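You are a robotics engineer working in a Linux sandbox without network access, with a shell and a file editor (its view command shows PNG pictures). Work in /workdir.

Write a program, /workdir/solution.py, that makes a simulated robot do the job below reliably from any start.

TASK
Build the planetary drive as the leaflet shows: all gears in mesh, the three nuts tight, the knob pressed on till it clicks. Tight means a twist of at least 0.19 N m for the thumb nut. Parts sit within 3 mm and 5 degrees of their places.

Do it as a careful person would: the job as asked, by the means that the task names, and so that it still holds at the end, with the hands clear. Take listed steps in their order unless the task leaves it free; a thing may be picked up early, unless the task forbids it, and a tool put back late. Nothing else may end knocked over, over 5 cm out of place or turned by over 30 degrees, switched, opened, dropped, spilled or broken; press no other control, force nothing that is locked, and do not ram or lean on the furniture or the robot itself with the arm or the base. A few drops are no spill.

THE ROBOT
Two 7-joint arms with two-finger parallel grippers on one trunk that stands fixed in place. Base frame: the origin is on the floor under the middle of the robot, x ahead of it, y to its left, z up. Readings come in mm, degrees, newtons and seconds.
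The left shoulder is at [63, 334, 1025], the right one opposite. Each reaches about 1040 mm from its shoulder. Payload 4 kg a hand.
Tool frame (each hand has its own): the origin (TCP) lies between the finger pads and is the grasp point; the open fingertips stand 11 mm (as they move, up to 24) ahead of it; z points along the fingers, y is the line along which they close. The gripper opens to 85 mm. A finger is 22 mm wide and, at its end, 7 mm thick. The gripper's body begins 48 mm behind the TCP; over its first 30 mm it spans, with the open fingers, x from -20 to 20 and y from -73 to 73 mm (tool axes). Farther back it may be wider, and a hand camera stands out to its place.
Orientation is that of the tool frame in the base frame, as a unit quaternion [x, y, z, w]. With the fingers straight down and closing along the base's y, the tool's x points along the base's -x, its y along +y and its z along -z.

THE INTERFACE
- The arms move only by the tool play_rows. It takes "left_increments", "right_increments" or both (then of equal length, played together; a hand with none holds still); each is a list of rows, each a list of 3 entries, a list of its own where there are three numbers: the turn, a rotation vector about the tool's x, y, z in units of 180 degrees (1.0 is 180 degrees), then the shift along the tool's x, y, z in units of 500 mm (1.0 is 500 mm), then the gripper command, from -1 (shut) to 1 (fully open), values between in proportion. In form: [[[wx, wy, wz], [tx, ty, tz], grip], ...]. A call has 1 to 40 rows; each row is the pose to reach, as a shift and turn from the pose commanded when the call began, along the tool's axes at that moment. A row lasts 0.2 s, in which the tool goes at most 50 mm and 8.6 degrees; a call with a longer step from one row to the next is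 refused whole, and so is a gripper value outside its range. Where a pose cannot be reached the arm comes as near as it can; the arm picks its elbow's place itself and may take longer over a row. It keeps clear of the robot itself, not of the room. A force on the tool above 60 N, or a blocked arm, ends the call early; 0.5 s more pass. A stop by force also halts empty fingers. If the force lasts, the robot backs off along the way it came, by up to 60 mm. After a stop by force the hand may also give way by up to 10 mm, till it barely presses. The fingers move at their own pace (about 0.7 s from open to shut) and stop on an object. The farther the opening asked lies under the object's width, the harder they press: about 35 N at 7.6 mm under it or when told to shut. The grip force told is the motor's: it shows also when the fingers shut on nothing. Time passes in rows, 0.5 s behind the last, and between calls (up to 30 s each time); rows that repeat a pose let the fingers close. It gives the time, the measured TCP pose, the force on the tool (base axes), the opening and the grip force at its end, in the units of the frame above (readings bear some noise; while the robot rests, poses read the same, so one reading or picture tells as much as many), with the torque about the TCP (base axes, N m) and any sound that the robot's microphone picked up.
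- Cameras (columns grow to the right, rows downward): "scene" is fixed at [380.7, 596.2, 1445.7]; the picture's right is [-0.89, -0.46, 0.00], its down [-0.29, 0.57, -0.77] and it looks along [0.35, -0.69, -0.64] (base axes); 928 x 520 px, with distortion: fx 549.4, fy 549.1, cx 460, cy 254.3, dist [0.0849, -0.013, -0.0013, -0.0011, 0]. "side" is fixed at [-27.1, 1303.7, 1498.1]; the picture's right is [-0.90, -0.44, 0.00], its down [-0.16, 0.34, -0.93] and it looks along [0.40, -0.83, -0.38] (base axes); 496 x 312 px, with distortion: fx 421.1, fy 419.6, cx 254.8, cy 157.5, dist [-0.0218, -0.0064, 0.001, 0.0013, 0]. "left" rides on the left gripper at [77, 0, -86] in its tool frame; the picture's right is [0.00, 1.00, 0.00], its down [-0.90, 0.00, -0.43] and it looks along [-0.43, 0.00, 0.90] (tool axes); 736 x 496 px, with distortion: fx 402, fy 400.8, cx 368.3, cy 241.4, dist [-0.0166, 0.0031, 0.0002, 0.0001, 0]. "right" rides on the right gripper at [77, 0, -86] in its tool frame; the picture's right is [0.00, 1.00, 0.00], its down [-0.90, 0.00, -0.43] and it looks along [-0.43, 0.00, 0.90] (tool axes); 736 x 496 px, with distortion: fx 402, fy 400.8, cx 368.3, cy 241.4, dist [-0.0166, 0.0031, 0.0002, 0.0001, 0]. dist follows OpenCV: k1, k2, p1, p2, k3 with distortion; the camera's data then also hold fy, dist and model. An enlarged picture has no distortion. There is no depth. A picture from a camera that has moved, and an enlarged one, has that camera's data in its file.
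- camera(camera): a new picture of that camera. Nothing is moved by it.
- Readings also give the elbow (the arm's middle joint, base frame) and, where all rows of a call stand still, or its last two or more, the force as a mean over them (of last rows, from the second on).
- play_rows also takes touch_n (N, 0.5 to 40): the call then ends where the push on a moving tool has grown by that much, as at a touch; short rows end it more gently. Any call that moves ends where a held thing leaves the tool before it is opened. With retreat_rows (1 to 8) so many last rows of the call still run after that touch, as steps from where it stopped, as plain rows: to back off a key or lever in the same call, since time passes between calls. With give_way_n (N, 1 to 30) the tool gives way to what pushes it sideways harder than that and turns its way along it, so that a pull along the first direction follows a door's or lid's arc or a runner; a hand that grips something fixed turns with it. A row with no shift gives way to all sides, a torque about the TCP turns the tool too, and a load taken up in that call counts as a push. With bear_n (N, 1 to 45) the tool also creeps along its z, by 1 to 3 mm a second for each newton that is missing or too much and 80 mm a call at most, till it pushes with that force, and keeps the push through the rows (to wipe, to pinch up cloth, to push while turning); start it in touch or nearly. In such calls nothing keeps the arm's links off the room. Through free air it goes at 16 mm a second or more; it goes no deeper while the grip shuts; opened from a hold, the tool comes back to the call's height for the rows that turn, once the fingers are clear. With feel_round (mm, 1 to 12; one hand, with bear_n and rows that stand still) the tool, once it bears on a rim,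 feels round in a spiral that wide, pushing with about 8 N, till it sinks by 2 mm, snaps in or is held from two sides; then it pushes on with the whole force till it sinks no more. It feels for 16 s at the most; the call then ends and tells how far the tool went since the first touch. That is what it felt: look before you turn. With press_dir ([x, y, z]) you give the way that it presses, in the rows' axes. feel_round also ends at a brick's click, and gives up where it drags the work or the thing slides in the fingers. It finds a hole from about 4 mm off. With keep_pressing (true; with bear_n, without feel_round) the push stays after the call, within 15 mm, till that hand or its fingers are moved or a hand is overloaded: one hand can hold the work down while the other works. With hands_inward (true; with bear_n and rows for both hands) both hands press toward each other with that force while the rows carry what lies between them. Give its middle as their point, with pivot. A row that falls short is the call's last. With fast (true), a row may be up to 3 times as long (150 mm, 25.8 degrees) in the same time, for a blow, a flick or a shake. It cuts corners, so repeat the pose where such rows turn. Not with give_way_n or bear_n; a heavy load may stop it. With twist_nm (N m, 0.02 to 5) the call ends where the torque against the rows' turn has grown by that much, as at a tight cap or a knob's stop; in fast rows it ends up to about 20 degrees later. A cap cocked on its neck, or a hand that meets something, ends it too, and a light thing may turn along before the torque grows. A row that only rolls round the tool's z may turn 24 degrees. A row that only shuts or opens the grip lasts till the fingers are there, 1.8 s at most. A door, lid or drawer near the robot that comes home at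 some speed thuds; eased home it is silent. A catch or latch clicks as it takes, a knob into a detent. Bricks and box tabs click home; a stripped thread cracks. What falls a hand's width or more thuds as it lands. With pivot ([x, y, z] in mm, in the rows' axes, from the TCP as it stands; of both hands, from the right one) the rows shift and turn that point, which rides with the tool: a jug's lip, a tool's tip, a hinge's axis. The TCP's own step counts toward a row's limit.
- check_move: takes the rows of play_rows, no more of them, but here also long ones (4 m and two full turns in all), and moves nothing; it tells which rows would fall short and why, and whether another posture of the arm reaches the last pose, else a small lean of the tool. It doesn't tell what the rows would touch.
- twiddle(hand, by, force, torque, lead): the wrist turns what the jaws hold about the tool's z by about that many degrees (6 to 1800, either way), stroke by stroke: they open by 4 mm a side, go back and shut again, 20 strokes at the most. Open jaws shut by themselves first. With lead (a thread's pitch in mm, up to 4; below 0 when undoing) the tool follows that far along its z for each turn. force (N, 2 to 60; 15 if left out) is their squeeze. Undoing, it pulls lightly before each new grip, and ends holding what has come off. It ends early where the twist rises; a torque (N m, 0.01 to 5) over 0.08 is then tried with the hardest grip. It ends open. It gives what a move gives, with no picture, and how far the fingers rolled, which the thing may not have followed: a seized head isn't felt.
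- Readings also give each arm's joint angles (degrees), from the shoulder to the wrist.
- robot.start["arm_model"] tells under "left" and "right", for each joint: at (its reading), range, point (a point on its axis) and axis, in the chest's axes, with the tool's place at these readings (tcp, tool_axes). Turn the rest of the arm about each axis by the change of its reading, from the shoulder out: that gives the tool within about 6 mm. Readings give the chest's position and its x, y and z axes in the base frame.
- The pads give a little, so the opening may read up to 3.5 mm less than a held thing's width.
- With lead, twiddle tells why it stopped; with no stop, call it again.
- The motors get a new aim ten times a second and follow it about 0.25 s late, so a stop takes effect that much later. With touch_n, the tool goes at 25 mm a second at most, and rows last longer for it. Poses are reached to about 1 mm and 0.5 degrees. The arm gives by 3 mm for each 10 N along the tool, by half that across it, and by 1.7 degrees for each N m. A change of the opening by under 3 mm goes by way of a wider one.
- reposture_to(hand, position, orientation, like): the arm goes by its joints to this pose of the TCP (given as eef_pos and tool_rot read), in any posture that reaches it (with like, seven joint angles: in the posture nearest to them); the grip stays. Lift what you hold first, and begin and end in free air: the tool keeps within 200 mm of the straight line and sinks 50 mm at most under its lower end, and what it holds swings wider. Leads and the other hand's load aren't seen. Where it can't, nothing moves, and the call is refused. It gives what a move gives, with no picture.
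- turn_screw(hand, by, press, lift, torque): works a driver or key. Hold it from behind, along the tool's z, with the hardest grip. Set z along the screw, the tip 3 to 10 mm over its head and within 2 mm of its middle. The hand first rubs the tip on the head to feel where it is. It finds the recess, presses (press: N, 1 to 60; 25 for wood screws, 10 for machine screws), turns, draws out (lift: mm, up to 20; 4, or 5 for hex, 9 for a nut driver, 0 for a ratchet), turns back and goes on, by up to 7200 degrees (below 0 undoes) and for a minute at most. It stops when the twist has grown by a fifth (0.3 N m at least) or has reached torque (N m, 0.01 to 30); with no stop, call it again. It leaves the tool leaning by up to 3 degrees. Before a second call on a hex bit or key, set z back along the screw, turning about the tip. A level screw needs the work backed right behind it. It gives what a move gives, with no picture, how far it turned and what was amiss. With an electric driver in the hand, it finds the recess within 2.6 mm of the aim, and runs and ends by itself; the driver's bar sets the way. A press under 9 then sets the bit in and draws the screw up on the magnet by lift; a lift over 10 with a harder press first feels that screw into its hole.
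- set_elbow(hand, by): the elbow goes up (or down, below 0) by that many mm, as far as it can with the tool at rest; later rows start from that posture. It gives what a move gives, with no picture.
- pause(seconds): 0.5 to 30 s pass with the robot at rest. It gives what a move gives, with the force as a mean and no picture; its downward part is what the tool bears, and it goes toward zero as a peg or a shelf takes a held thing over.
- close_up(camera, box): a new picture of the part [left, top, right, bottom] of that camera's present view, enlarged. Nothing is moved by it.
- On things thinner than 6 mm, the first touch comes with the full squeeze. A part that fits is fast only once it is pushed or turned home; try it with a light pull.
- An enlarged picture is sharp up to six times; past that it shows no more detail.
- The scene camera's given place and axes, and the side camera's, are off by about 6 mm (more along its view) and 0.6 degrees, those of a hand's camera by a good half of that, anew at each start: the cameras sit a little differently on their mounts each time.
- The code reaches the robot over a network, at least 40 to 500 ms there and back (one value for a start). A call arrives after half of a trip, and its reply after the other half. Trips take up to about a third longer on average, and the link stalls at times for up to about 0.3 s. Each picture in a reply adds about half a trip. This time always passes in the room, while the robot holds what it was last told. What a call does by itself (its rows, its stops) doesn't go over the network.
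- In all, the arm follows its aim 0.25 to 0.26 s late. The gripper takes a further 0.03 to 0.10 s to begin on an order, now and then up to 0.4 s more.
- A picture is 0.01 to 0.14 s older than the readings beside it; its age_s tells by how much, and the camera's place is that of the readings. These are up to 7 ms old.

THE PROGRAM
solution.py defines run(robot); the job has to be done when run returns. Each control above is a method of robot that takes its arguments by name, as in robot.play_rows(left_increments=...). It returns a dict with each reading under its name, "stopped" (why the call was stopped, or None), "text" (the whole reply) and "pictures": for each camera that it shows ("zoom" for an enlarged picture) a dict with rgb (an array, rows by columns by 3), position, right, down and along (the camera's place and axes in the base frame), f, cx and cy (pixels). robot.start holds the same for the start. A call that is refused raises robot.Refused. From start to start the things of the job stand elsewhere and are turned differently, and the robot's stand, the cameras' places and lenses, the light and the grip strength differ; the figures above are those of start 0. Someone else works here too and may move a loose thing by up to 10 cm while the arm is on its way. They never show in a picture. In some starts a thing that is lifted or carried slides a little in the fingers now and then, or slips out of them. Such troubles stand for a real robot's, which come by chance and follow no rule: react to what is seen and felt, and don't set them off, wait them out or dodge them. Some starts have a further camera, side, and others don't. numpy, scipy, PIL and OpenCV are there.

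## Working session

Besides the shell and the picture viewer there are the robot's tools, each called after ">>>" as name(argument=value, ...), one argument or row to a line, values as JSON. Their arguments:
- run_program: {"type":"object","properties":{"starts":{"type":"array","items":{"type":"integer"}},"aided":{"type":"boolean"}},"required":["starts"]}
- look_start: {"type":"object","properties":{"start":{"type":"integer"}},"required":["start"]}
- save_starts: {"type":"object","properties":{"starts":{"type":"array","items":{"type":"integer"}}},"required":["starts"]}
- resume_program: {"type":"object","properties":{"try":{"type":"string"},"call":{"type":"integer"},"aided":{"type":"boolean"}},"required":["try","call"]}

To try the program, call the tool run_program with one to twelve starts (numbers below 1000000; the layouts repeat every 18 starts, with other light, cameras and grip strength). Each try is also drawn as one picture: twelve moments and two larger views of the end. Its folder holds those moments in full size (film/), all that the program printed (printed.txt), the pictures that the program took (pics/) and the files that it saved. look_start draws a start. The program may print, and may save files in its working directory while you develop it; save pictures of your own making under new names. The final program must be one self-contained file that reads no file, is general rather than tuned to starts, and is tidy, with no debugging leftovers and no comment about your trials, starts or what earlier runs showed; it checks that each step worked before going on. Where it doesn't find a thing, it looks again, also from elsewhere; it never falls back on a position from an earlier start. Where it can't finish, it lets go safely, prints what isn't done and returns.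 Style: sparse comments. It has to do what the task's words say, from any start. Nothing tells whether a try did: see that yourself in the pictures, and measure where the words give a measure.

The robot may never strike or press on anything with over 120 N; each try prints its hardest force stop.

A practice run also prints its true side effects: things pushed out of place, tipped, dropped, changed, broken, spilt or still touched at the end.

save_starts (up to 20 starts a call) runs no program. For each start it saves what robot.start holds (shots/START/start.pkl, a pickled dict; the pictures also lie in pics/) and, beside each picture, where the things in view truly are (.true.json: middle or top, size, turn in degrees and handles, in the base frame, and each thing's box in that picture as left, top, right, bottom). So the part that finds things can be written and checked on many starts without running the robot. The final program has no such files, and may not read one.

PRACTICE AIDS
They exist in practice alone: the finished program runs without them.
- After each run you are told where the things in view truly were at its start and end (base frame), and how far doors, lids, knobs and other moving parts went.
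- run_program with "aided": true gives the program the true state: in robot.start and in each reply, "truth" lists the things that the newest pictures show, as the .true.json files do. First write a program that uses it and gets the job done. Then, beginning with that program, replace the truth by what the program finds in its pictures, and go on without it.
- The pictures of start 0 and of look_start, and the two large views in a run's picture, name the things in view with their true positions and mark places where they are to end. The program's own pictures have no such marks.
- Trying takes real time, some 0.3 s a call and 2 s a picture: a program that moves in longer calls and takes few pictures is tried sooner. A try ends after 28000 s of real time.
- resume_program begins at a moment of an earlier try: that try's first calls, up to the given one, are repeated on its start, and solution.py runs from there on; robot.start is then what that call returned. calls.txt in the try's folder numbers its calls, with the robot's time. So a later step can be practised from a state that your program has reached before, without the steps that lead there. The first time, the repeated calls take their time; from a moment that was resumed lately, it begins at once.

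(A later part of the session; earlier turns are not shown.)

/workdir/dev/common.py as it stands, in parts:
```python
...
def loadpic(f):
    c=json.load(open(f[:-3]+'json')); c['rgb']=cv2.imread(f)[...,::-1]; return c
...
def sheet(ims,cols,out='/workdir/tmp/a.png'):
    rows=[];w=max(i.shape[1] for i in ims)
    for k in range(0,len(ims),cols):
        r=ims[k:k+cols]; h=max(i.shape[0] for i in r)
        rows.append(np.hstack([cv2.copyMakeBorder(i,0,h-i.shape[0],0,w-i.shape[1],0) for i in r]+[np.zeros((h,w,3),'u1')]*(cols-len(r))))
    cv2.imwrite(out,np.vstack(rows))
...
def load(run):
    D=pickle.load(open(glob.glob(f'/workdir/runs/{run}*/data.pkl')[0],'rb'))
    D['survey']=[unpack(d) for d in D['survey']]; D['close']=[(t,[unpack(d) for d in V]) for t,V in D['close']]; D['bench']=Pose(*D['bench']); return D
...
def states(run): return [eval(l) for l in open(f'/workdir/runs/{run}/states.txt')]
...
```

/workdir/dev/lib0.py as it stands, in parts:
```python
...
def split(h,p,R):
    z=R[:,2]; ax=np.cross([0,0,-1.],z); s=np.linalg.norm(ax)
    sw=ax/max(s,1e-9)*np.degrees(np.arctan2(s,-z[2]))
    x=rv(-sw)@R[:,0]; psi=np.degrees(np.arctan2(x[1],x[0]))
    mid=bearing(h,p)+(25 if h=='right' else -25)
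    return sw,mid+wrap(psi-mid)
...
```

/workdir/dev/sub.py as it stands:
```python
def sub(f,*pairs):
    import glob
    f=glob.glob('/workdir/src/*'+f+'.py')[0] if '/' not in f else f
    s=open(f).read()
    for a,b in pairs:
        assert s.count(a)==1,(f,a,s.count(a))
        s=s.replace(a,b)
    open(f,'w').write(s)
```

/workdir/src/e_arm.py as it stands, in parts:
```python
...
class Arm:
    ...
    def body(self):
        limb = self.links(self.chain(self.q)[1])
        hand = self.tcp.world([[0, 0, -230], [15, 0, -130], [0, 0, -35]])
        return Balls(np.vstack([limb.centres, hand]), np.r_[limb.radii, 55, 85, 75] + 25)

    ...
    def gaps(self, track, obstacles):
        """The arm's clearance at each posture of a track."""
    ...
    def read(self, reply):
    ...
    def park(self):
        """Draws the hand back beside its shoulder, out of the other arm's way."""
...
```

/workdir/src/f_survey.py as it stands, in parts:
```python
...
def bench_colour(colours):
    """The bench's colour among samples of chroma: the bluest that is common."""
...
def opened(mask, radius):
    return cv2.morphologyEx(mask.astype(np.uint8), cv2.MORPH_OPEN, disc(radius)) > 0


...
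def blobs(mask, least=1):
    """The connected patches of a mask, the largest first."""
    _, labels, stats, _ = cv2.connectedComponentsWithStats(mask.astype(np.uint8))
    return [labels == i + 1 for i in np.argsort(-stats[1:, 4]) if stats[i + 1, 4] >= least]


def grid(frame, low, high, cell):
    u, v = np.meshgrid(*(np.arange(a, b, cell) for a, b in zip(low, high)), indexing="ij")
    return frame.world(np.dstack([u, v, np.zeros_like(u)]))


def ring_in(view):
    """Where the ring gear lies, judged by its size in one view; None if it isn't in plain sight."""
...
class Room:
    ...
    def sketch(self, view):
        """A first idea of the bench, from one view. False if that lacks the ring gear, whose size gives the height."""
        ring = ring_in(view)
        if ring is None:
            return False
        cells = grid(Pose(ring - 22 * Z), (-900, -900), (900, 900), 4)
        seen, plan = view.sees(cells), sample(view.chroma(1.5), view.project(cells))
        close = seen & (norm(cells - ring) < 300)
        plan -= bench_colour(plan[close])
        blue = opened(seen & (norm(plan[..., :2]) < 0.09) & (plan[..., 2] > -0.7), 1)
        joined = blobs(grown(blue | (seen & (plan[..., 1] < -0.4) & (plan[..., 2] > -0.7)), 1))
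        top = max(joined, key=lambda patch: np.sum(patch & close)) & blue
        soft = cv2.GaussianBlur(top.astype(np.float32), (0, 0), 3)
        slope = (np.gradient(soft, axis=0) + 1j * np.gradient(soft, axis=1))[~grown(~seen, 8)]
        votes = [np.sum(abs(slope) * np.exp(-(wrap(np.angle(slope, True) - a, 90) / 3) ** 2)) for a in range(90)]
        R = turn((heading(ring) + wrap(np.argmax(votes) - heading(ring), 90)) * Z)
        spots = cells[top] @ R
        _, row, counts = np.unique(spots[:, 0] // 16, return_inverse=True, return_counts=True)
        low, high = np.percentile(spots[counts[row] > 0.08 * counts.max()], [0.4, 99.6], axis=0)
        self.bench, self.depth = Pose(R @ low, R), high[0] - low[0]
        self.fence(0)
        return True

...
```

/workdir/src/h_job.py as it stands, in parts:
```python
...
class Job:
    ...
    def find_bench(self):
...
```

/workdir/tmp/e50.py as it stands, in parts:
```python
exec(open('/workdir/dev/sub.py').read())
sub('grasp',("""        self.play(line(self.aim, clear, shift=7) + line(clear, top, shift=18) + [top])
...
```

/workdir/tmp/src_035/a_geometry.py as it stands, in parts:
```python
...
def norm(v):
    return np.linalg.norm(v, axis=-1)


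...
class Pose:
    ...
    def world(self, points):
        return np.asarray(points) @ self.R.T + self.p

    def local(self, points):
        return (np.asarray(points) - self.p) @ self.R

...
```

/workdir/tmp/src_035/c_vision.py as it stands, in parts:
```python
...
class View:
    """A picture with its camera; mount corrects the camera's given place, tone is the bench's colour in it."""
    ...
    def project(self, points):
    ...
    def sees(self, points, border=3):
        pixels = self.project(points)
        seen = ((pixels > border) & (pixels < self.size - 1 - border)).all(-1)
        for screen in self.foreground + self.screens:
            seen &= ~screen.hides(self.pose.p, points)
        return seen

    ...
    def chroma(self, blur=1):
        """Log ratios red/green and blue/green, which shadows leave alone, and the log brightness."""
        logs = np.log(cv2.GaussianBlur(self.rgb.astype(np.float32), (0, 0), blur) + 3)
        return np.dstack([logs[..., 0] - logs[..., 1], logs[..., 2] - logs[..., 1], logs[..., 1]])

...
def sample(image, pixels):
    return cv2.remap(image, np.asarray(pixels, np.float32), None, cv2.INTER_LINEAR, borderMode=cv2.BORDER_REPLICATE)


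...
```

>>> run_program(
  starts=[101,103,105,108,110,112,114,116],
  aided=true,
)

```text
start 101: the program ran to its end; ended at 2594 s after 1159 calls; force stops 0; side effects: none; picture: runs/041_start101/film.png
truly, at the start (base frame, mm): drive base middle [686.0, -167.0, 783.0], turned 95.0 degrees; brass bush middle [567.0, -195.0, 748.0], turned 163.0 degrees; planet gear middle [718.0, 196.0, 755.0], turned 133.0 degrees; brass bush middle [883.0, -426.0, 748.0], turned 39.0 degrees; planet gear middle [954.0, 143.0, 747.0], turned 139.0 degrees; brass bush middle [603.0, -341.0, 756.0], turned -65.0 degrees; planet gear middle [555.0, -95.0, 747.0], turned -1.0 degrees; sun gear middle [784.0, -388.0, 770.0], turned 44.0 degrees; ring gear middle [731.0, 33.0, 755.0], turned -89.0 degrees; gear cover middle [743.0, -525.0, 756.0], turned 172.0 degrees; thumb nut middle [535.0, -502.0, 747.0], turned -170.0 degrees; thumb nut middle [605.0, -268.0, 752.0], turned 0.0 degrees; thumb nut middle [708.0, -313.0, 755.0], turned 171.0 degrees; hand knob middle [560.0, 246.0, 750.0], turned -62.0 degrees; ring gear board middle [702.0, 80.0, 744.0], turned -89.0 degrees; new pinion middle [677.0, 310.0, 754.0], turned -90.0 degrees
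truly, at the end (base frame, mm): drive base middle [686.0, -167.0, 783.0], turned 95.0 degrees; brass bush middle [704.0, -131.0, 806.0], turned 155.0 degrees; planet gear middle [646.0, -170.0, 805.0], turned 39.0 degrees; brass bush middle [646.0, -170.0, 806.0], turned 32.0 degrees; planet gear middle [709.0, -201.0, 805.0], turned 136.0 degrees; brass bush middle [709.0, -201.0, 806.0], turned -112.0 degrees; planet gear middle [704.0, -131.0, 805.0], turned -8.0 degrees; sun gear middle [686.0, -167.0, 820.0], turned 34.0 degrees; ring gear middle [686.0, -167.0, 805.0], turned -60.0 degrees; gear cover middle [686.0, -168.0, 823.0], turned -146.0 degrees; thumb nut middle [709.0, -200.0, 826.0], turned -109.0 degrees; thumb nut middle [646.0, -170.0, 826.0], turned -135.0 degrees; thumb nut middle [703.0, -130.0, 826.0], turned -123.0 degrees; hand knob middle [686.0, -167.0, 842.0], turned -114.0 degrees; sun gear board middle [694.0, -420.0, 744.0], turned -95.0 degrees; shaft bracket middle [677.0, 500.0, 823.0], turned -90.0 degrees
Setback: the brass bush can't be brought to its place as it is held.
Setback: no planet gear lies where one seemed to.
Setback: the planet gear can't be brought to its place as it is held.
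Setback: the sun gear has slipped out of the fingers.
Setback: the right arm was stopped: stopped (right hand): the held thing left the tool; the commanded pose is now the measured one.
Setback: no gear cover lies where one seemed to.
Setback: no gear cover lies where one seemed to.
Setback: no gear cover lies where one seemed to.
Setback: no gear cover lies where one seemed to.
Setback: the hand knob can't be brought to its place as it is held.
The planetary drive is built.

start 103: the program ran to its end; ended at 870 s after 573 calls; force stops 0; side effects: none; picture: runs/041_start103/film.png
truly, at the start (base frame, mm): drive base middle [726.0, -117.0, 783.0], turned -82.0 degrees; brass bush middle [565.0, -188.0, 748.0], turned 168.0 degrees; planet gear middle [796.0, 285.0, 747.0], turned 148.0 degrees; brass bush middle [724.0, -493.0, 748.0], turned -93.0 degrees; planet gear middle [922.0, 172.0, 747.0], turned 142.0 degrees; brass bush middle [568.0, -349.0, 748.0], turned 5.0 degrees; planet gear middle [581.0, -7.0, 752.0], turned 168.0 degrees; sun gear middle [569.0, -130.0, 762.0], turned -129.0 degrees; ring gear middle [734.0, 80.0, 755.0], turned -88.0 degrees; gear cover middle [687.0, -327.0, 756.0], turned -167.0 degrees; thumb nut middle [552.0, -465.0, 747.0], turned -16.0 degrees; thumb nut middle [548.0, -232.0, 747.0], turned -5.0 degrees; thumb nut middle [928.0, -395.0, 747.0], turned 161.0 degrees; hand knob middle [554.0, 176.0, 750.0], turned -134.0 degrees; sun gear board middle [707.0, -355.0, 744.0], turned -90.0 degrees; ring gear board middle [705.0, 127.0, 744.0], turned -88.0 degrees
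truly, at the end (base frame, mm): drive base middle [726.0, -117.0, 783.0], turned -82.0 degrees; brass bush middle [701.0, -85.0, 806.0], turned 170.0 degrees; planet gear middle [701.0, -85.0, 805.0], turned 80.0 degrees; brass bush middle [767.0, -111.0, 806.0], turned -120.0 degrees; planet gear middle [847.0, 68.0, 765.0], turned 125.0 degrees; brass bush middle [711.0, -155.0, 806.0], turned 75.0 degrees; planet gear middle [766.0, -111.0, 805.0], turned 176.0 degrees; sun gear middle [569.0, -130.0, 762.0], turned -129.0 degrees; ring gear middle [734.0, 80.0, 755.0], turned -88.0 degrees; gear cover middle [687.0, -327.0, 756.0], turned -167.0 degrees; thumb nut middle [552.0, -465.0, 747.0], turned -16.0 degrees; thumb nut middle [548.0, -232.0, 747.0], turned -5.0 degrees; thumb nut middle [928.0, -395.0, 747.0], turned 161.0 degrees; hand knob middle [554.0, 176.0, 750.0], turned -134.0 degrees; knurled nut middle [636.0, 550.0, 830.0], turned -90.0 degrees; sun gear board middle [707.0, -355.0, 744.0], turned -90.0 degrees
Setback: the right arm was stopped: out of reach.
Setback: the left arm was stopped: out of reach.
Setback: the planet gear can't be brought to its place as it is held.
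Setback: no planet gear is in sight.
Setback: no planet gear is in sight.
Setback: no planet gear is in sight.
Setback: no planet gear is in sight.
Setback: no planet gear is in sight.
Setback: no planet gear is in sight.
Setback: no planet gear is in sight.
Stopped: too many setbacks.
Not done: planet gear, sun gear, ring gear, gear cover, thumb nut, thumb nut, thumb nut, hand knob.

start 105: the program ran to its end; ended at 2043 s after 963 calls; force stops 0; side effects: none; picture: runs/041_start105/film.png
truly, at the start (base frame, mm): drive base middle [736.0, -74.0, 783.0], turned -89.0 degrees; brass bush middle [629.0, 7.0, 748.0], turned 111.0 degrees; planet gear middle [729.0, 269.0, 755.0], turned -125.0 degrees; brass bush middle [575.0, -138.0, 748.0], turned -6.0 degrees; planet gear middle [536.0, 44.0, 747.0], turned -49.0 degrees; brass bush middle [705.0, 36.0, 748.0], turned 110.0 degrees; planet gear middle [560.0, 285.0, 747.0], turned -174.0 degrees; sun gear middle [561.0, -268.0, 762.0], turned -161.0 degrees; ring gear middle [735.0, 138.0, 755.0], turned -90.0 degrees; gear cover middle [720.0, -400.0, 756.0], turned 135.0 degrees; thumb nut middle [618.0, -122.0, 747.0], turned -40.0 degrees; thumb nut middle [557.0, -180.0, 747.0], turned -89.0 degrees; thumb nut middle [740.0, -257.0, 755.0], turned -82.0 degrees; hand knob middle [571.0, -68.0, 750.0], turned 55.0 degrees; ring gear board middle [707.0, 185.0, 744.0], turned -90.0 degrees; sun gear board middle [707.0, -305.0, 744.0], turned -90.0 degrees
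truly, at the end (base frame, mm): drive base middle [734.0, -74.0, 783.0], turned -88.0 degrees; brass bush middle [713.0, -40.0, 806.0], turned 118.0 degrees; planet gear middle [775.0, -72.0, 805.0], turned 140.0 degrees; brass bush middle [775.0, -73.0, 806.0], turned -4.0 degrees; planet gear middle [713.0, -40.0, 805.0], turned -50.0 degrees; brass bush middle [716.0, -110.0, 806.0], turned 113.0 degrees; planet gear middle [716.0, -110.0, 805.0], turned 70.0 degrees; sun gear middle [735.0, -74.0, 820.0], turned -23.0 degrees; ring gear middle [735.0, -75.0, 805.0], turned -64.0 degrees; gear cover middle [735.0, -73.0, 823.0], turned -88.0 degrees; thumb nut middle [713.0, -40.0, 826.0], turned 0.0 degrees; thumb nut middle [775.0, -72.0, 826.0], turned 20.0 degrees; thumb nut middle [716.0, -110.0, 826.0], turned -104.0 degrees; hand knob middle [735.0, -74.0, 842.0], turned 62.0 degrees; knurled nut middle [636.0, 600.0, 830.0], turned -90.0 degrees; sun gear board middle [707.0, -305.0, 744.0], turned -90.0 degrees
Setback: the fingers missed the brass bush.
Setback: no brass bush lies where one seemed to.
Setback: the planet gear can't be brought to its place as it is held.
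Setback: the sun gear has slipped out of the fingers.
Setback: the gear cover can't be brought to its place as it is held.
Setback: the thumb nut can't be brought to its place as it is held.
Setback: no thumb nut lies where one seemed to.
Setback: the thumb nut can't be brought to its place as it is held.
The planetary drive is built.

start 108: the program ran to its end; ended at 2220 s after 1011 calls; force stops 0; side effects: none; picture: runs/041_start108/film.png
truly, at the start (base frame, mm): drive base middle [721.0, -102.0, 783.0], turned -83.0 degrees; brass bush middle [656.0, -514.0, 746.0], turned -176.0 degrees; planet gear middle [600.0, 239.0, 755.0], turned 155.0 degrees; brass bush middle [566.0, -261.0, 748.0], turned 59.0 degrees; planet gear middle [578.0, -40.0, 747.0], turned -94.0 degrees; brass bush middle [535.0, -207.0, 748.0], turned -119.0 degrees; planet gear middle [880.0, 164.0, 747.0], turned 167.0 degrees; sun gear middle [528.0, -470.0, 762.0], turned -45.0 degrees; ring gear middle [723.0, 95.0, 755.0], turned -86.0 degrees; gear cover middle [759.0, -443.0, 756.0], turned -73.0 degrees; thumb nut middle [696.0, -319.0, 755.0], turned -129.0 degrees; thumb nut middle [566.0, -149.0, 747.0], turned -112.0 degrees; thumb nut middle [561.0, -304.0, 747.0], turned -90.0 degrees; hand knob middle [583.0, 144.0, 758.0], turned 143.0 degrees; ring gear board middle [692.0, 140.0, 744.0], turned -86.0 degrees; sun gear board middle [706.0, -369.0, 744.0], turned -90.0 degrees
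truly, at the end (base frame, mm): drive base middle [721.0, -103.0, 783.0], turned -84.0 degrees; brass bush middle [760.0, -98.0, 806.0], turned 129.0 degrees; planet gear middle [698.0, -70.0, 805.0], turned 53.0 degrees; brass bush middle [705.0, -139.0, 806.0], turned 46.0 degrees; planet gear middle [760.0, -98.0, 805.0], turned -163.0 degrees; brass bush middle [697.0, -70.0, 806.0], turned -87.0 degrees; planet gear middle [705.0, -139.0, 805.0], turned -89.0 degrees; sun gear middle [721.0, -103.0, 820.0], turned 7.0 degrees; ring gear middle [722.0, -103.0, 805.0], turned -50.0 degrees; gear cover middle [720.0, -103.0, 823.0], turned -84.0 degrees; thumb nut middle [704.0, -140.0, 826.0], turned -146.0 degrees; thumb nut middle [697.0, -70.0, 826.0], turned -156.0 degrees; thumb nut middle [761.0, -98.0, 826.0], turned -161.0 degrees; hand knob middle [776.0, -32.0, 750.0], turned -115.0 degrees; knurled nut middle [636.0, 550.0, 830.0], turned -90.0 degrees; sun gear board middle [706.0, -369.0, 744.0], turned -90.0 degrees
Setback: the planet gear can't be brought to its place as it is held.
Setback: the sun gear has slipped out of the fingers.
Setback: the thumb nut can't be brought to its place as it is held.
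Setback: no thumb nut lies where one seemed to.
Setback: the hand knob can't be brought to its place as it is held.
Setback: the fingers have no room at the hand knob.
Setback: the fingers have no room at the hand knob.
Setback: the fingers have no room at the hand knob.
Setback: the fingers have no room at the hand knob.
Setback: the fingers have no room at the hand knob.
Setback: the fingers have no room at the hand knob.
Stopped: too many setbacks.
Not done: hand knob.

start 110: the program ran to its end; ended at 2558 s after 1133 calls; force stops 0; side effects: drive knob on the floor; picture: runs/041_start110/film.png
truly, at the start (base frame, mm): drive base middle [736.0, -73.0, 783.0], turned -94.0 degrees; brass bush middle [612.0, -47.0, 748.0], turned -34.0 degrees; planet gear middle [892.0, 279.0, 747.0], turned -166.0 degrees; brass bush middle [569.0, -130.0, 748.0], turned 167.0 degrees; planet gear middle [743.0, 295.0, 755.0], turned -112.0 degrees; brass bush middle [553.0, -241.0, 748.0], turned -53.0 degrees; planet gear middle [572.0, 270.0, 753.0], turned 52.0 degrees; sun gear middle [597.0, 12.0, 762.0], turned -37.0 degrees; ring gear middle [719.0, 147.0, 755.0], turned -91.0 degrees; gear cover middle [730.0, -391.0, 756.0], turned -177.0 degrees; thumb nut middle [569.0, -338.0, 747.0], turned 77.0 degrees; thumb nut middle [634.0, -221.0, 755.0], turned -102.0 degrees; thumb nut middle [683.0, -256.0, 755.0], turned -7.0 degrees; hand knob middle [563.0, 116.0, 753.0], turned -73.0 degrees; sun gear board middle [707.0, -305.0, 744.0], turned -90.0 degrees; ring gear board middle [692.0, 195.0, 744.0], turned -91.0 degrees
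truly, at the end (base frame, mm): drive base middle [736.0, -72.0, 783.0], turned -93.0 degrees; brass bush middle [714.0, -106.0, 806.0], turned -71.0 degrees; planet gear middle [776.0, -75.0, 805.0], turned -170.0 degrees; brass bush middle [718.0, -36.0, 806.0], turned 156.0 degrees; planet gear middle [713.0, -106.0, 805.0], turned -28.0 degrees; brass bush middle [776.0, -75.0, 806.0], turned -65.0 degrees; planet gear middle [718.0, -36.0, 805.0], turned 21.0 degrees; sun gear middle [736.0, -72.0, 820.0], turned 86.0 degrees; ring gear middle [736.0, -72.0, 805.0], turned -68.0 degrees; gear cover middle [736.0, -72.0, 823.0], turned -94.0 degrees; thumb nut middle [776.0, -75.0, 826.0], turned -149.0 degrees; thumb nut middle [714.0, -106.0, 826.0], turned -118.0 degrees; thumb nut middle [718.0, -36.0, 826.0], turned 44.0 degrees; hand knob middle [434.0, 21.0, 10.0], turned 5.0 degrees; knurled nut middle [636.0, 600.0, 830.0], turned -90.0 degrees; sun gear board middle [707.0, -305.0, 744.0], turned -90.0 degrees
Setback: the planet gear can't be brought to its place as it is held.
Setback: the ring gear doesn't sit right.
Setback: the ring gear doesn't sit right.
Setback: the gear cover can't be brought to its place as it is held.
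Setback: the fingers missed the thumb nut.
Setback: no thumb nut lies where one seemed to.
Setback: the thumb nut can't be brought to its place as it is held.
Setback: no thumb nut lies where one seemed to.
Setback: no thumb nut lies where one seemed to.
Setback: the hand was stopped at the thumb nut.
Setback: the hand knob can't be brought to its place as it is held.
Setback: no hand knob lies where one seemed to.
Setback: no hand knob lies where one seemed to.
Setback: no hand knob lies where one seemed to.
Setback: no hand knob lies where one seemed to.
Setback: no hand knob lies where one seemed to.
Setback: no hand knob lies where one seemed to.
Stopped: too many setbacks.
Not done: hand knob.

start 112: the program ran to its end; ended at 16 s after 2 calls; force stops 0; side effects: none; picture: runs/041_start112/film.png
truly, at the start (base frame, mm): drive base middle [561.0, 552.0, 783.0], turned -43.0 degrees; brass bush middle [813.0, 221.0, 748.0], turned 88.0 degrees; planet gear middle [147.0, 732.0, 747.0], turned -151.0 degrees; brass bush middle [557.0, 379.0, 756.0], turned -68.0 degrees; planet gear middle [477.0, 942.0, 747.0], turned -91.0 degrees; brass bush middle [501.0, 450.0, 748.0], turned 169.0 degrees; planet gear middle [289.0, 895.0, 747.0], turned 129.0 degrees; sun gear middle [479.0, 392.0, 762.0], turned 20.0 degrees; ring gear middle [369.0, 634.0, 755.0], turned 137.0 degrees; gear cover middle [776.0, 333.0, 756.0], turned -47.0 degrees; thumb nut middle [439.0, 447.0, 747.0], turned -90.0 degrees; thumb nut middle [859.0, 441.0, 747.0], turned 25.0 degrees; thumb nut middle [704.0, 146.0, 747.0], turned 162.0 degrees; hand knob middle [284.0, 719.0, 758.0], turned 122.0 degrees; ring gear board middle [369.0, 701.0, 744.0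], turned -45.0 degrees; door middle [334.0, -334.0, 999.0], turned to 0.0 degrees (shut 0.0, open 100.0)
truly, at the end (base frame, mm): drive base middle [561.0, 552.0, 783.0], turned -43.0 degrees; brass bush middle [813.0, 221.0, 748.0], turned 88.0 degrees; planet gear middle [147.0, 732.0, 747.0], turned -151.0 degrees; brass bush middle [557.0, 379.0, 756.0], turned -68.0 degrees; planet gear middle [477.0, 942.0, 747.0], turned -91.0 degrees; brass bush middle [501.0, 450.0, 748.0], turned 169.0 degrees; planet gear middle [289.0, 895.0, 747.0], turned 129.0 degrees; sun gear middle [479.0, 392.0, 762.0], turned 20.0 degrees; ring gear middle [369.0, 634.0, 755.0], turned 137.0 degrees; gear cover middle [776.0, 333.0, 756.0], turned -47.0 degrees; thumb nut middle [439.0, 447.0, 747.0], turned -90.0 degrees; thumb nut middle [859.0, 441.0, 747.0], turned 25.0 degrees; thumb nut middle [704.0, 146.0, 747.0], turned 162.0 degrees; hand knob middle [284.0, 719.0, 758.0], turned 122.0 degrees; new pinion middle [189.0, 839.0, 754.0], turned -45.0 degrees; spares tray middle [189.0, 839.0, 749.0], turned -45.0 degrees
truly, parts that move: door turns from 0 (shut) to 100 (open) degrees: 0 at the start, 0 to 0 on the way, 0 at the end
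Setback: the right arm finds no way to its resting place.
Setback: the right arm finds no way to its resting place.
Setback: the right arm finds no way to its resting place.
Setback: the right arm finds no way to its resting place.
Setback: the right arm finds no way to its resting place.
Setback: the right arm finds no way to its resting place.
Setback: the right arm finds no way to its resting place.
Stopped: too many setbacks.
Not done: brass bush, brass bush, brass bush, planet gear, planet gear, planet gear, sun gear, ring gear, gear cover, thumb nut, thumb nut, thumb nut, hand knob.

start 114: the program ran to its end; ended at 1946 s after 970 calls; force stops 0; side effects: none; picture: runs/041_start114/film.png
truly, at the start (base frame, mm): drive base middle [701.0, -66.0, 783.0], turned -82.0 degrees; brass bush middle [908.0, -323.0, 748.0], turned -88.0 degrees; planet gear middle [562.0, 187.0, 747.0], turned 177.0 degrees; brass bush middle [678.0, -461.0, 748.0], turned -164.0 degrees; planet gear middle [798.0, 342.0, 752.0], turned 109.0 degrees; brass bush middle [575.0, 20.0, 748.0], turned 167.0 degrees; planet gear middle [571.0, 266.0, 747.0], turned -80.0 degrees; sun gear middle [566.0, -82.0, 762.0], turned -96.0 degrees; ring gear middle [744.0, 150.0, 755.0], turned -91.0 degrees; gear cover middle [742.0, -360.0, 756.0], turned -90.0 degrees; thumb nut middle [623.0, -205.0, 755.0], turned 114.0 degrees; thumb nut middle [855.0, -357.0, 747.0], turned 13.0 degrees; thumb nut middle [546.0, -419.0, 747.0], turned 21.0 degrees; hand knob middle [555.0, 92.0, 750.0], turned 106.0 degrees; sun gear board middle [707.0, -305.0, 744.0], turned -90.0 degrees
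truly, at the end (base frame, mm): drive base middle [701.0, -66.0, 783.0], turned -82.0 degrees; planet gear middle [740.0, -61.0, 805.0], turned 153.0 degrees; brass bush middle [676.0, -34.0, 806.0], turned -127.0 degrees; planet gear middle [676.0, -35.0, 805.0], turned 107.0 degrees; brass bush middle [741.0, -61.0, 806.0], turned 156.0 degrees; planet gear middle [685.0, -103.0, 805.0], turned 57.0 degrees; sun gear middle [701.0, -66.0, 820.0], turned -85.0 degrees; ring gear middle [700.0, -67.0, 805.0], turned -38.0 degrees; gear cover middle [701.0, -66.0, 823.0], turned -83.0 degrees; thumb nut middle [686.0, -104.0, 826.0], turned -142.0 degrees; thumb nut middle [741.0, -61.0, 826.0], turned 45.0 degrees; thumb nut middle [676.0, -34.0, 826.0], turned 7.0 degrees; hand knob middle [701.0, -66.0, 842.0], turned 110.0 degrees; sun gear board middle [707.0, -305.0, 744.0], turned -90.0 degrees; rack jaw middle [670.0, 590.0, 817.0], turned 90.0 degrees; gripper body middle [677.0, 600.0, 785.0], turned -90.0 degrees
Setback: the brass bush can't be brought to its place as it is held.
Setback: no planet gear lies where one seemed to.
Setback: the planet gear can't be brought to its place as it is held.
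Setback: the ring gear has slipped out of the fingers.
Setback: the right arm was stopped: stopped in row 11 (right hand): the held thing left the tool; the commanded pose is now the measured one.
Setback: the thumb nut has slipped out of the fingers.
Setback: no thumb nut lies where one seemed to.
Setback: no thumb nut lies where one seemed to.
The planetary drive is built.

start 116: the program ran to its end; ended at 1117 s after 625 calls; force stops 0; side effects: none; picture: runs/041_start116/film.png
truly, at the start (base frame, mm): drive base middle [733.0, -110.0, 783.0], turned -90.0 degrees; brass bush middle [616.0, -35.0, 748.0], turned 11.0 degrees; planet gear middle [567.0, 272.0, 754.0], turned -17.0 degrees; brass bush middle [569.0, -99.0, 748.0], turned -47.0 degrees; planet gear middle [564.0, 126.0, 755.0], turned -65.0 degrees; brass bush middle [552.0, -365.0, 748.0], turned -98.0 degrees; planet gear middle [640.0, 236.0, 755.0], turned -123.0 degrees; sun gear middle [556.0, -243.0, 762.0], turned -83.0 degrees; ring gear middle [691.0, 90.0, 755.0], turned -89.0 degrees; gear cover middle [758.0, -380.0, 756.0], turned 179.0 degrees; thumb nut middle [724.0, -500.0, 750.0], turned -103.0 degrees; thumb nut middle [605.0, -178.0, 747.0], turned -57.0 degrees; thumb nut middle [557.0, -307.0, 747.0], turned 46.0 degrees; hand knob middle [616.0, -81.0, 750.0], turned -46.0 degrees; ring gear board middle [663.0, 137.0, 744.0], turned -89.0 degrees; sun gear board middle [716.0, -360.0, 744.0], turned -91.0 degrees
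truly, at the end (base frame, mm): drive base middle [733.0, -110.0, 783.0], turned -90.0 degrees; brass bush middle [713.0, -74.0, 806.0], turned -11.0 degrees; planet gear middle [774.0, -111.0, 805.0], turned -145.0 degrees; brass bush middle [774.0, -110.0, 806.0], turned -58.0 degrees; planet gear middle [712.0, -145.0, 805.0], turned -120.0 degrees; brass bush middle [712.0, -145.0, 806.0], turned -120.0 degrees; planet gear middle [713.0, -74.0, 805.0], turned -94.0 degrees; sun gear middle [707.0, -105.0, 828.0], turned -88.0 degrees; ring gear middle [691.0, 90.0, 755.0], turned -89.0 degrees; gear cover middle [758.0, -380.0, 756.0], turned 179.0 degrees; thumb nut middle [724.0, -500.0, 750.0], turned -103.0 degrees; thumb nut middle [605.0, -178.0, 747.0], turned -57.0 degrees; thumb nut middle [557.0, -307.0, 747.0], turned 46.0 degrees; hand knob middle [616.0, -81.0, 750.0], turned -46.0 degrees; knurled nut middle [636.0, 550.0, 830.0], turned -90.0 degrees; rack jaw middle [670.0, 540.0, 817.0], turned 90.0 degrees
Setback: the brass bush can't be brought to its place as it is held.
Setback: the sun gear has slipped out of the fingers.
Setback: no sun gear lies where one seemed to.
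Setback: no sun gear lies where one seemed to.
Setback: no sun gear lies where one seemed to.
Setback: no sun gear lies where one seemed to.
Setback: no sun gear lies where one seemed to.
Setback: no sun gear lies where one seemed to.
Stopped: too many setbacks.
Not done: sun gear, ring gear, gear cover, thumb nut, thumb nut, thumb nut, hand knob.
```

```bash
cd /workdir && cat runs/041_start112/trace.txt | head -3; cat runs/041_start112/calls.txt; ls runs/041_start112/pics; head -22 runs/041_start103/trace.txt | cut -c1-220
```

```text
0 c1 recover
0 c1 recover
0 c1 recover
1 0.3 s camera
2 15.6 s play_rows
000_left.json
000_left.png
000_right.json
000_right.png
000_scene.json
000_scene.png
000_side.json
000_side.png
001_scene.json
001_scene.png
28 c13    elbow left 16 [ -1. 150. -28.] [-21.  54. -35.  81. -35.  26.  89.] [  5.  49.  14.  82. -79.  50. 111.]
32 c16 calib left 7 [ 0.71 -2.84 -3.17] [-0.08  0.1   4.89]
86 c45    elbow right 22 [ -3.  12. -22.] [ 84.  63.  79. 105. -69.  23.   4.] [ 83.  60.  75. 105. -64.  19.   0.]
86 c46 calib right 6 [-2.53  3.27 -3.3 ] [-0.09  0.1   4.75]
96 c54 spot [('gear', 736, 80, 2.5), ('over', 687, -327, 2.8), ('gear', 924, 172, 2.5), ('gear', 582, -8, 2.5), ('gear', 798, 284, 2.5), ('gear', 572, -130, 2.7), ('bush', 724, -492, 2.6), ('bush', 566, -186, 2.7), ('bus
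108 c58   inspect right [-0.17 -0.01 -1.22] 0.1 0.76 0.76
119 c66   inspect right [-0.12  0.03  0.08] -0.05 0.62 0.62
119 c66 refined [ 0.31  0.35 -1.4 ] [ 0.01 -0.04 -0.25]
131 c71   inspect left [0.4  0.2  1.77] 0.09 0.69 0.69
152 c84   inspect left [ 0.19 -0.08  0.34] 0.03 0.72 0.72
152 c84 refined [ 0.35 -0.92 -0.02] [-0.2  -0.06 -0.02]
152 c84 STEP 0 brass bush
164 c89   inspect right [-0.52  0.86 -0.2 ] 0.17 0.7 0.7
172 c93   locate brass bush 2 [ 723.71 -492.75  740.95] tilt 0 0.78
183 c98      {'touch_n': 5}  [ 723.  -486.9  771.7] [ 0.1 -0.7  0.6] 23.5
183 c98   reach right brass bush lean 32 world 32 cost 2.8 glance 0.8 ()
186 c100      {'touch_n': 5}  [ 723.3 -488.   780.9] [ 0.4  0.3 -0.2] 13.7
188 c101   inland 206 [ 0.  0. 38.] [ 0.  0. 38.]
189 c103   load [-0.06 -0.06 -0.04] [ 5.8  -0.   -9.26] [0.84, 0.84] 0.84 13.7
192 c105   stayed True 0.71
192 c106   load [0.01 0.01 0.  ] [ 2.21  0.01 -3.53] [0.85, 0.85] 0.85 13.7
194 c108   load [-0.01 -0.01 -0.01] [ 3.14  0.01 -4.99] [0.85, 0.86] 0.86 13.7
```

View /workdir/runs/041_start112/film.png

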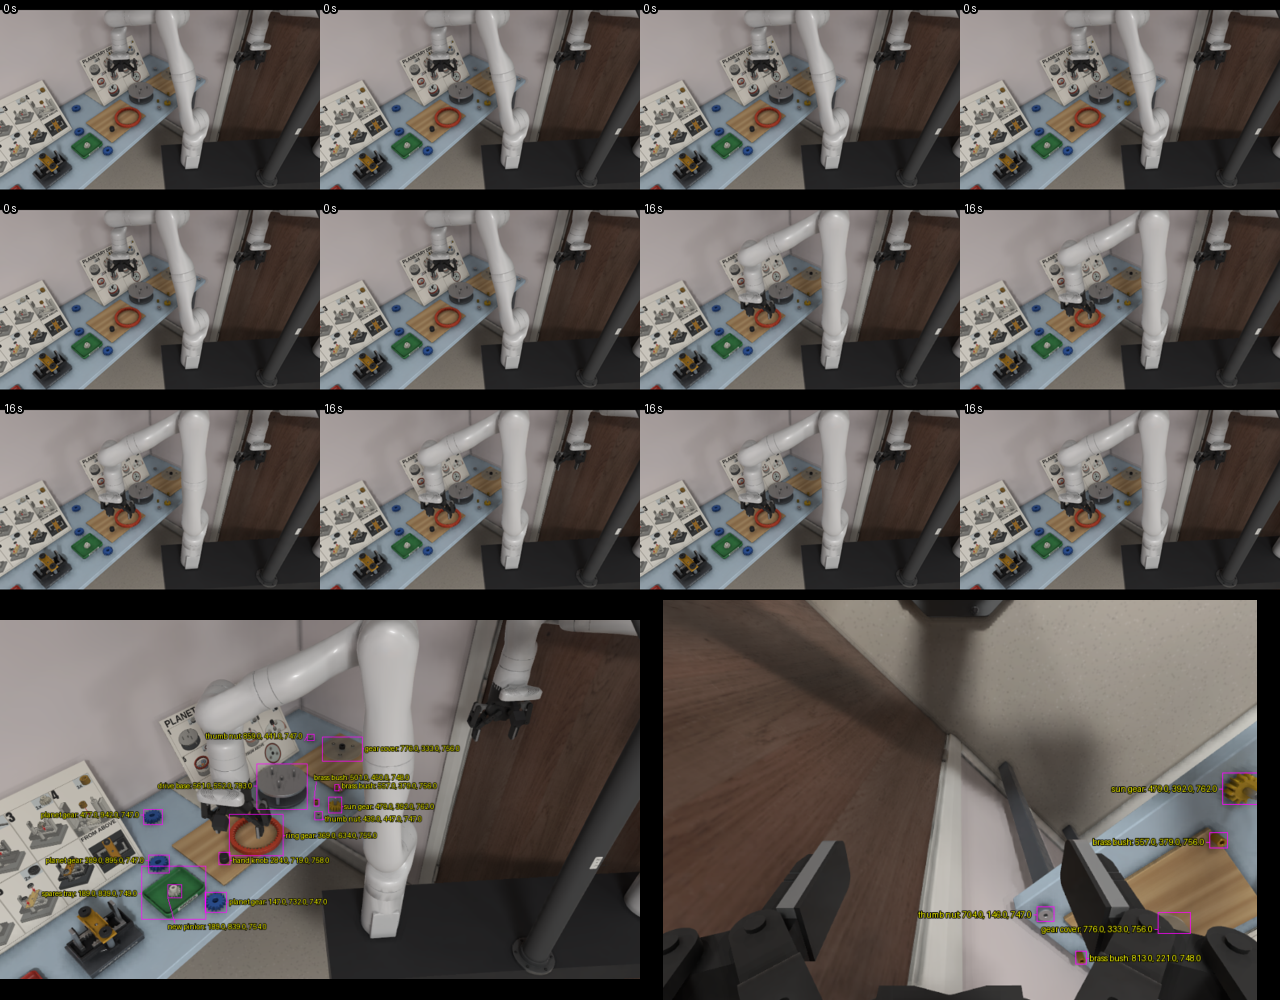

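```bash
cd /workdir && cat > tmp/t32.py <<'EOF'
exec(open('/workdir/dev/fake.py').read())
class F2(Fake):
    def __init__(s,n,pic=None): s.start=pickle.load(open(f'/workdir/shots/{n}/start.pkl','rb')); s.pic=pic
    def camera(s,camera): return dict(pictures={camera:s.pic or s.start['pictures'][camera]})
def one(n,pic=None):
    j=Job(F2(n,pic)); out=[n,n%18]
    try:
        j.find_bench(); m=j.room
        middles = {arm: m.bench.world([270, y, 30]) for arm, y in zip(j.arms, (530, 410))}
        spans = {arm: norm(middles[arm] - arm.shoulder) for arm in j.arms}
        j.hands = [arm for arm in j.arms if spans[arm] <= max(900, min(spans.values()))]
        a=j.hands[0].other
        out+=[m.bench.p.round(),round(m.bench.yaw,1),round(m.depth),len(j.hands),a.tcp.p.round(),[round(float(a.gaps([a.q],[o])[0])) for o in m.fixtures+[a.other.body()]]]
        a.park(); out+=[a.tcp.p.round()]
    except Trouble as e: out+=['FAIL',str(e)]
    return j,out
if __name__=='__main__':
    print(*one(112,loadpic('/workdir/runs/041_start112/pics/001_scene.png'))[1])
    from multiprocessing import Pool
    def f(n): return one(n)[1]
    N=sorted((int(os.path.basename(d)) for d in glob.glob('/workdir/shots/*')),key=lambda n:n%18)
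    for o in Pool(4).map(f,N):
        if 'FAIL' in map(str,o) or o[1] in(4,7,10): print(*o)
EOF
nproc; time python3 tmp/t32.py
```

```text
2
112 4 [489. 307. 729.] 45.0 537 1 [ 376.    5. 1056.] [100, 100, -215, -252, 100, 100, 100, 100] FAIL the right arm finds no way to its resting place
112 4 [487. 305. 729.] 45.0 540 1 [ 376.    5. 1056.] [100, 100, -215, -252, 100, 100, 100, 100] FAIL the right arm finds no way to its resting place
130 4 [706. 106. 746.] 45.0 523 1 [ 373.   46. 1085.] [100, 100, 91, 54, 100, 100, 100, 100] [ 343.  -47. 1016.]
4 4 [694.  80. 739.] 45.0 532 1 [ 376.    6. 1019.] [100, 100, 89, 52, 100, 100, 100, 100] [ 343.  -47. 1009.]
7 7 [ 516. -473.  720.] 0.0 524 2 [ 479. -405. 1021.] [100, 100, -14, -30, 100, 100, 100, 100] [ 390. -330.  990.]
115 7 [ 504. -466.  742.] 0.0 516 2 [ 459. -291. 1020.] [100, 100, -20, -57, 100, 100, 100, 100] [ 460. -330. 1011.]
133 7 [ 531. -470.  743.] 0.0 520 2 [ 450. -305. 1079.] [100, 100, -27, -64, 100, 100, 100, 100] [ 460. -330. 1013.]
100 10 [717. -10. 747.] 45.0 532 1 [ 376.    2. 1037.] [100, 100, 100, 100, 100, 100, 100, 100] [ 406. -130. 1017.]
118 10 [718. -13. 745.] 44.0 526 1 [ 376.   11. 1071.] [100, 100, 100, 100, 100, 100, 100, 100] [ 346. -165. 1015.]
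136 10 [739. -17. 764.] 44.0 525 1 [ 375.   34. 1067.] [100, 100, 100, 100, 100, 100, 100, 100] [ 406. -130. 1034.]
10 10 [725. -33. 739.] 44.0 527 1 [ 372.   50. 1009.] [100, 100, 100, 100, 100, 100, 100, 100] [ 407. -130. 1009.]
real	0m10.972s
user	0m19.052s
sys	0m0.650s
```

```bash
cd /workdir && cat > tmp/t33.py <<'EOF'
exec(open('/workdir/dev/common.py').read())
ims=[]
for n in (112,130,100):
    view=View(pickle.load(open(f'/workdir/shots/{n}/start.pkl','rb'))['pictures']['scene'])
    ring = ring_in(view)
    cells = grid(Pose(ring - 22 * Z), (-900, -900), (900, 900), 4)
    seen, plan = view.sees(cells), sample(view.chroma(1.5), view.project(cells))
    close = seen & (norm(cells - ring) < 300)
    plan -= bench_colour(plan[close])
    blue = opened(seen & (norm(plan[..., :2]) < 0.09) & (plan[..., 2] > -0.7), 1)
    wood=(seen & (plan[..., 1] < -0.4) & (plan[..., 2] > -0.7))
    im=sample(view.rgb.astype('f4'),view.project(cells)).astype('u1')[...,::-1].copy(); m=im.copy(); m[blue]=(255,0,0); m[wood]=(0,200,255)
    ims+=[im,m]
sheet(ims[::2]+ims[1::2],3)
EOF
python3 tmp/t33.py
```

```text
(no output)
```

View /workdir/tmp/a.png

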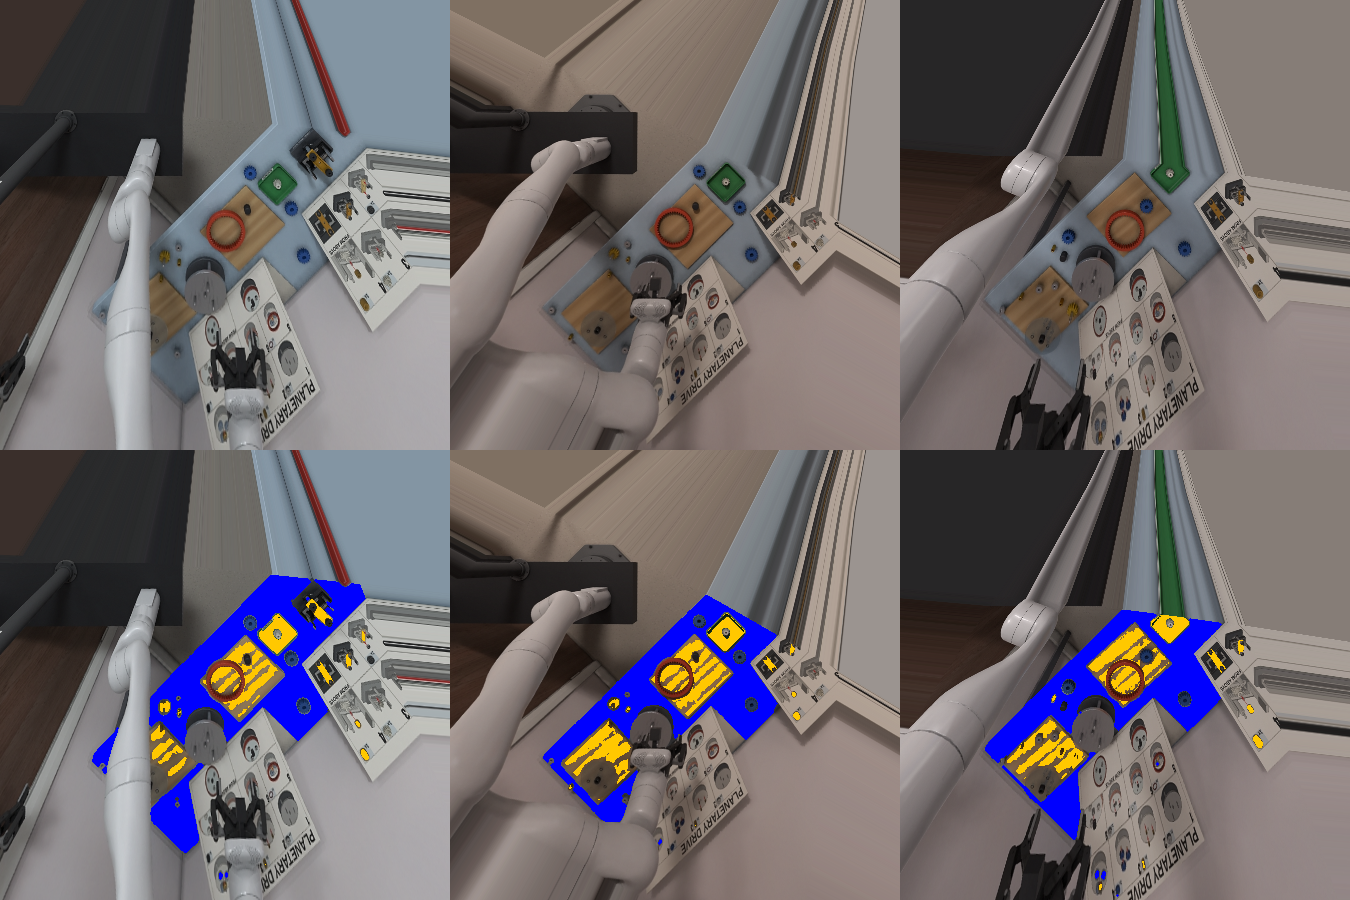

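>>> save_starts(
  starts=[904,922,940,958,976,994,1012,1030,910,928,946,964,982,1000,1018,907,925,943,961,979],
)

```text
shots/904: start.pkl, pics/000_scene.true.json, pics/000_right.true.json, pics/000_left.true.json, pics/000_side.true.json
shots/922: start.pkl, pics/000_scene.true.json, pics/000_right.true.json, pics/000_left.true.json, pics/000_side.true.json
shots/940: start.pkl, pics/000_scene.true.json, pics/000_right.true.json, pics/000_left.true.json, pics/000_side.true.json
shots/958: start.pkl, pics/000_scene.true.json, pics/000_right.true.json, pics/000_left.true.json, pics/000_side.true.json
shots/976: start.pkl, pics/000_scene.true.json, pics/000_right.true.json, pics/000_left.true.json, pics/000_side.true.json
shots/994: start.pkl, pics/000_scene.true.json, pics/000_right.true.json, pics/000_left.true.json, pics/000_side.true.json
shots/1012: start.pkl, pics/000_scene.true.json, pics/000_right.true.json, pics/000_left.true.json, pics/000_side.true.json
shots/1030: start.pkl, pics/000_scene.true.json, pics/000_right.true.json, pics/000_left.true.json, pics/000_side.true.json
shots/910: start.pkl, pics/000_scene.true.json, pics/000_right.true.json, pics/000_left.true.json, pics/000_side.true.json
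shots/928: start.pkl, pics/000_scene.true.json, pics/000_right.true.json, pics/000_left.true.json, pics/000_side.true.json
shots/946: start.pkl, pics/000_scene.true.json, pics/000_right.true.json, pics/000_left.true.json, pics/000_side.true.json
shots/964: start.pkl, pics/000_scene.true.json, pics/000_right.true.json, pics/000_left.true.json, pics/000_side.true.json
shots/982: start.pkl, pics/000_scene.true.json, pics/000_right.true.json, pics/000_left.true.json, pics/000_side.true.json
shots/1000: start.pkl, pics/000_scene.true.json, pics/000_right.true.json, pics/000_left.true.json, pics/000_side.true.json
shots/1018: start.pkl, pics/000_scene.true.json, pics/000_right.true.json, pics/000_left.true.json, pics/000_side.true.json
shots/907: start.pkl, pics/000_scene.true.json, pics/000_right.true.json, pics/000_left.true.json, pics/000_side.true.json
shots/925: start.pkl, pics/000_scene.true.json, pics/000_right.true.json, pics/000_left.true.json, pics/000_side.true.json
shots/943: start.pkl, pics/000_scene.true.json, pics/000_right.true.json, pics/000_left.true.json, pics/000_side.true.json
shots/961: start.pkl, pics/000_scene.true.json, pics/000_right.true.json, pics/000_left.true.json, pics/000_side.true.json
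shots/979: start.pkl, pics/000_scene.true.json, pics/000_right.true.json, pics/000_left.true.json, pics/000_side.true.json
```

```bash
cd /workdir && cat > tmp/t34.py <<'EOF'
exec(open('/workdir/tmp/t32.py').read().split("if __name__")[0])
from multiprocessing import Pool
def f(n):
    j,o=one(n); m=j.room
    return n,(np.r_[m.bench.p,m.bench.yaw,m.depth] if m.bench else None),'FAIL' in map(str,o),o
N=sorted((int(os.path.basename(d)) for d in glob.glob('/workdir/shots/*')),key=lambda n:n%18)
R=Pool(2).map(f,N); T={}
for d in sorted(glob.glob('/workdir/runs/0[34]*_start*/states.txt')):
    S=eval(open(d).readline()); B=PP(S['bench']); T[int(d.split('start')[1].split('/')[0])%18]=(B,S['depth'])
E=[]
for n,b,fail,o in R:
    if b is None: print(*o); continue
    if n%18 not in T: print('no truth',n,b.round()); continue
    B,dp=T[n%18]; e=np.r_[B.local(b[:3]),b[3]-B.yaw,b[4]-dp]; E.append(e)
    if fail or abs(e[:2]).max()>40 or abs(e[4])>30: print(n,n%18,e.round(),o[-1] if fail else '')
E=np.array(E); print(len(E),E.mean(0).round(),E.std(0).round(),E.min(0).round(),E.max(0).round())
EOF
python3 tmp/t34.py; cat > tmp/e51.py <<'EOF'
exec(open('/workdir/dev/sub.py').read())
sub('survey',("""        self.bench, self.depth = Pose(R @ low, R), high[0] - low[0]
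""","""        for piece in blobs(blue & ~top, 60):   # an arm may cut across the top
            x, y, _ = (cells[piece] @ R).T
            if x.min() > low[0] - 25 and x.max() < high[0] + 25 and y.max() > low[1] - 250:
                low[1] = min(low[1], np.percentile(y, 2))
        self.bench, self.depth = Pose(R @ low, R), high[0] - low[0]
"""))
EOF
python3 tmp/e51.py; python3 tmp/t34.py
```

```text
112 4 [ -9. 299. -12.   0.  16.] the right arm finds no way to its resting place
131 5 [  5.   8.  -4.   0. -34.] 
117 9 [   7.   -6.    7.   -0. -114.] 
138 12 [-20.  -4. -13.  -0.  32.] 
104 14 [ -9. -40.  -2.   0.  16.] 
78 [-6.  8.  1. -0.  0.] [ 9. 36.  9.  0. 17.] [ -28.  -40.  -21.   -1. -114.] [ 20. 299.  23.   0.  32.]
131 5 [  5.   8.  -4.   0. -34.] 
117 9 [   7.   -6.    7.   -0. -114.] 
138 12 [-20.  -4. -13.  -0.  32.] 
104 14 [ -9. -52.  -2.   0.  16.] 
78 [-6.  2.  1. -0.  0.] [ 9. 13.  9.  0. 17.] [ -28.  -52.  -21.   -1. -114.] [20. 27. 23.  0. 32.]
```

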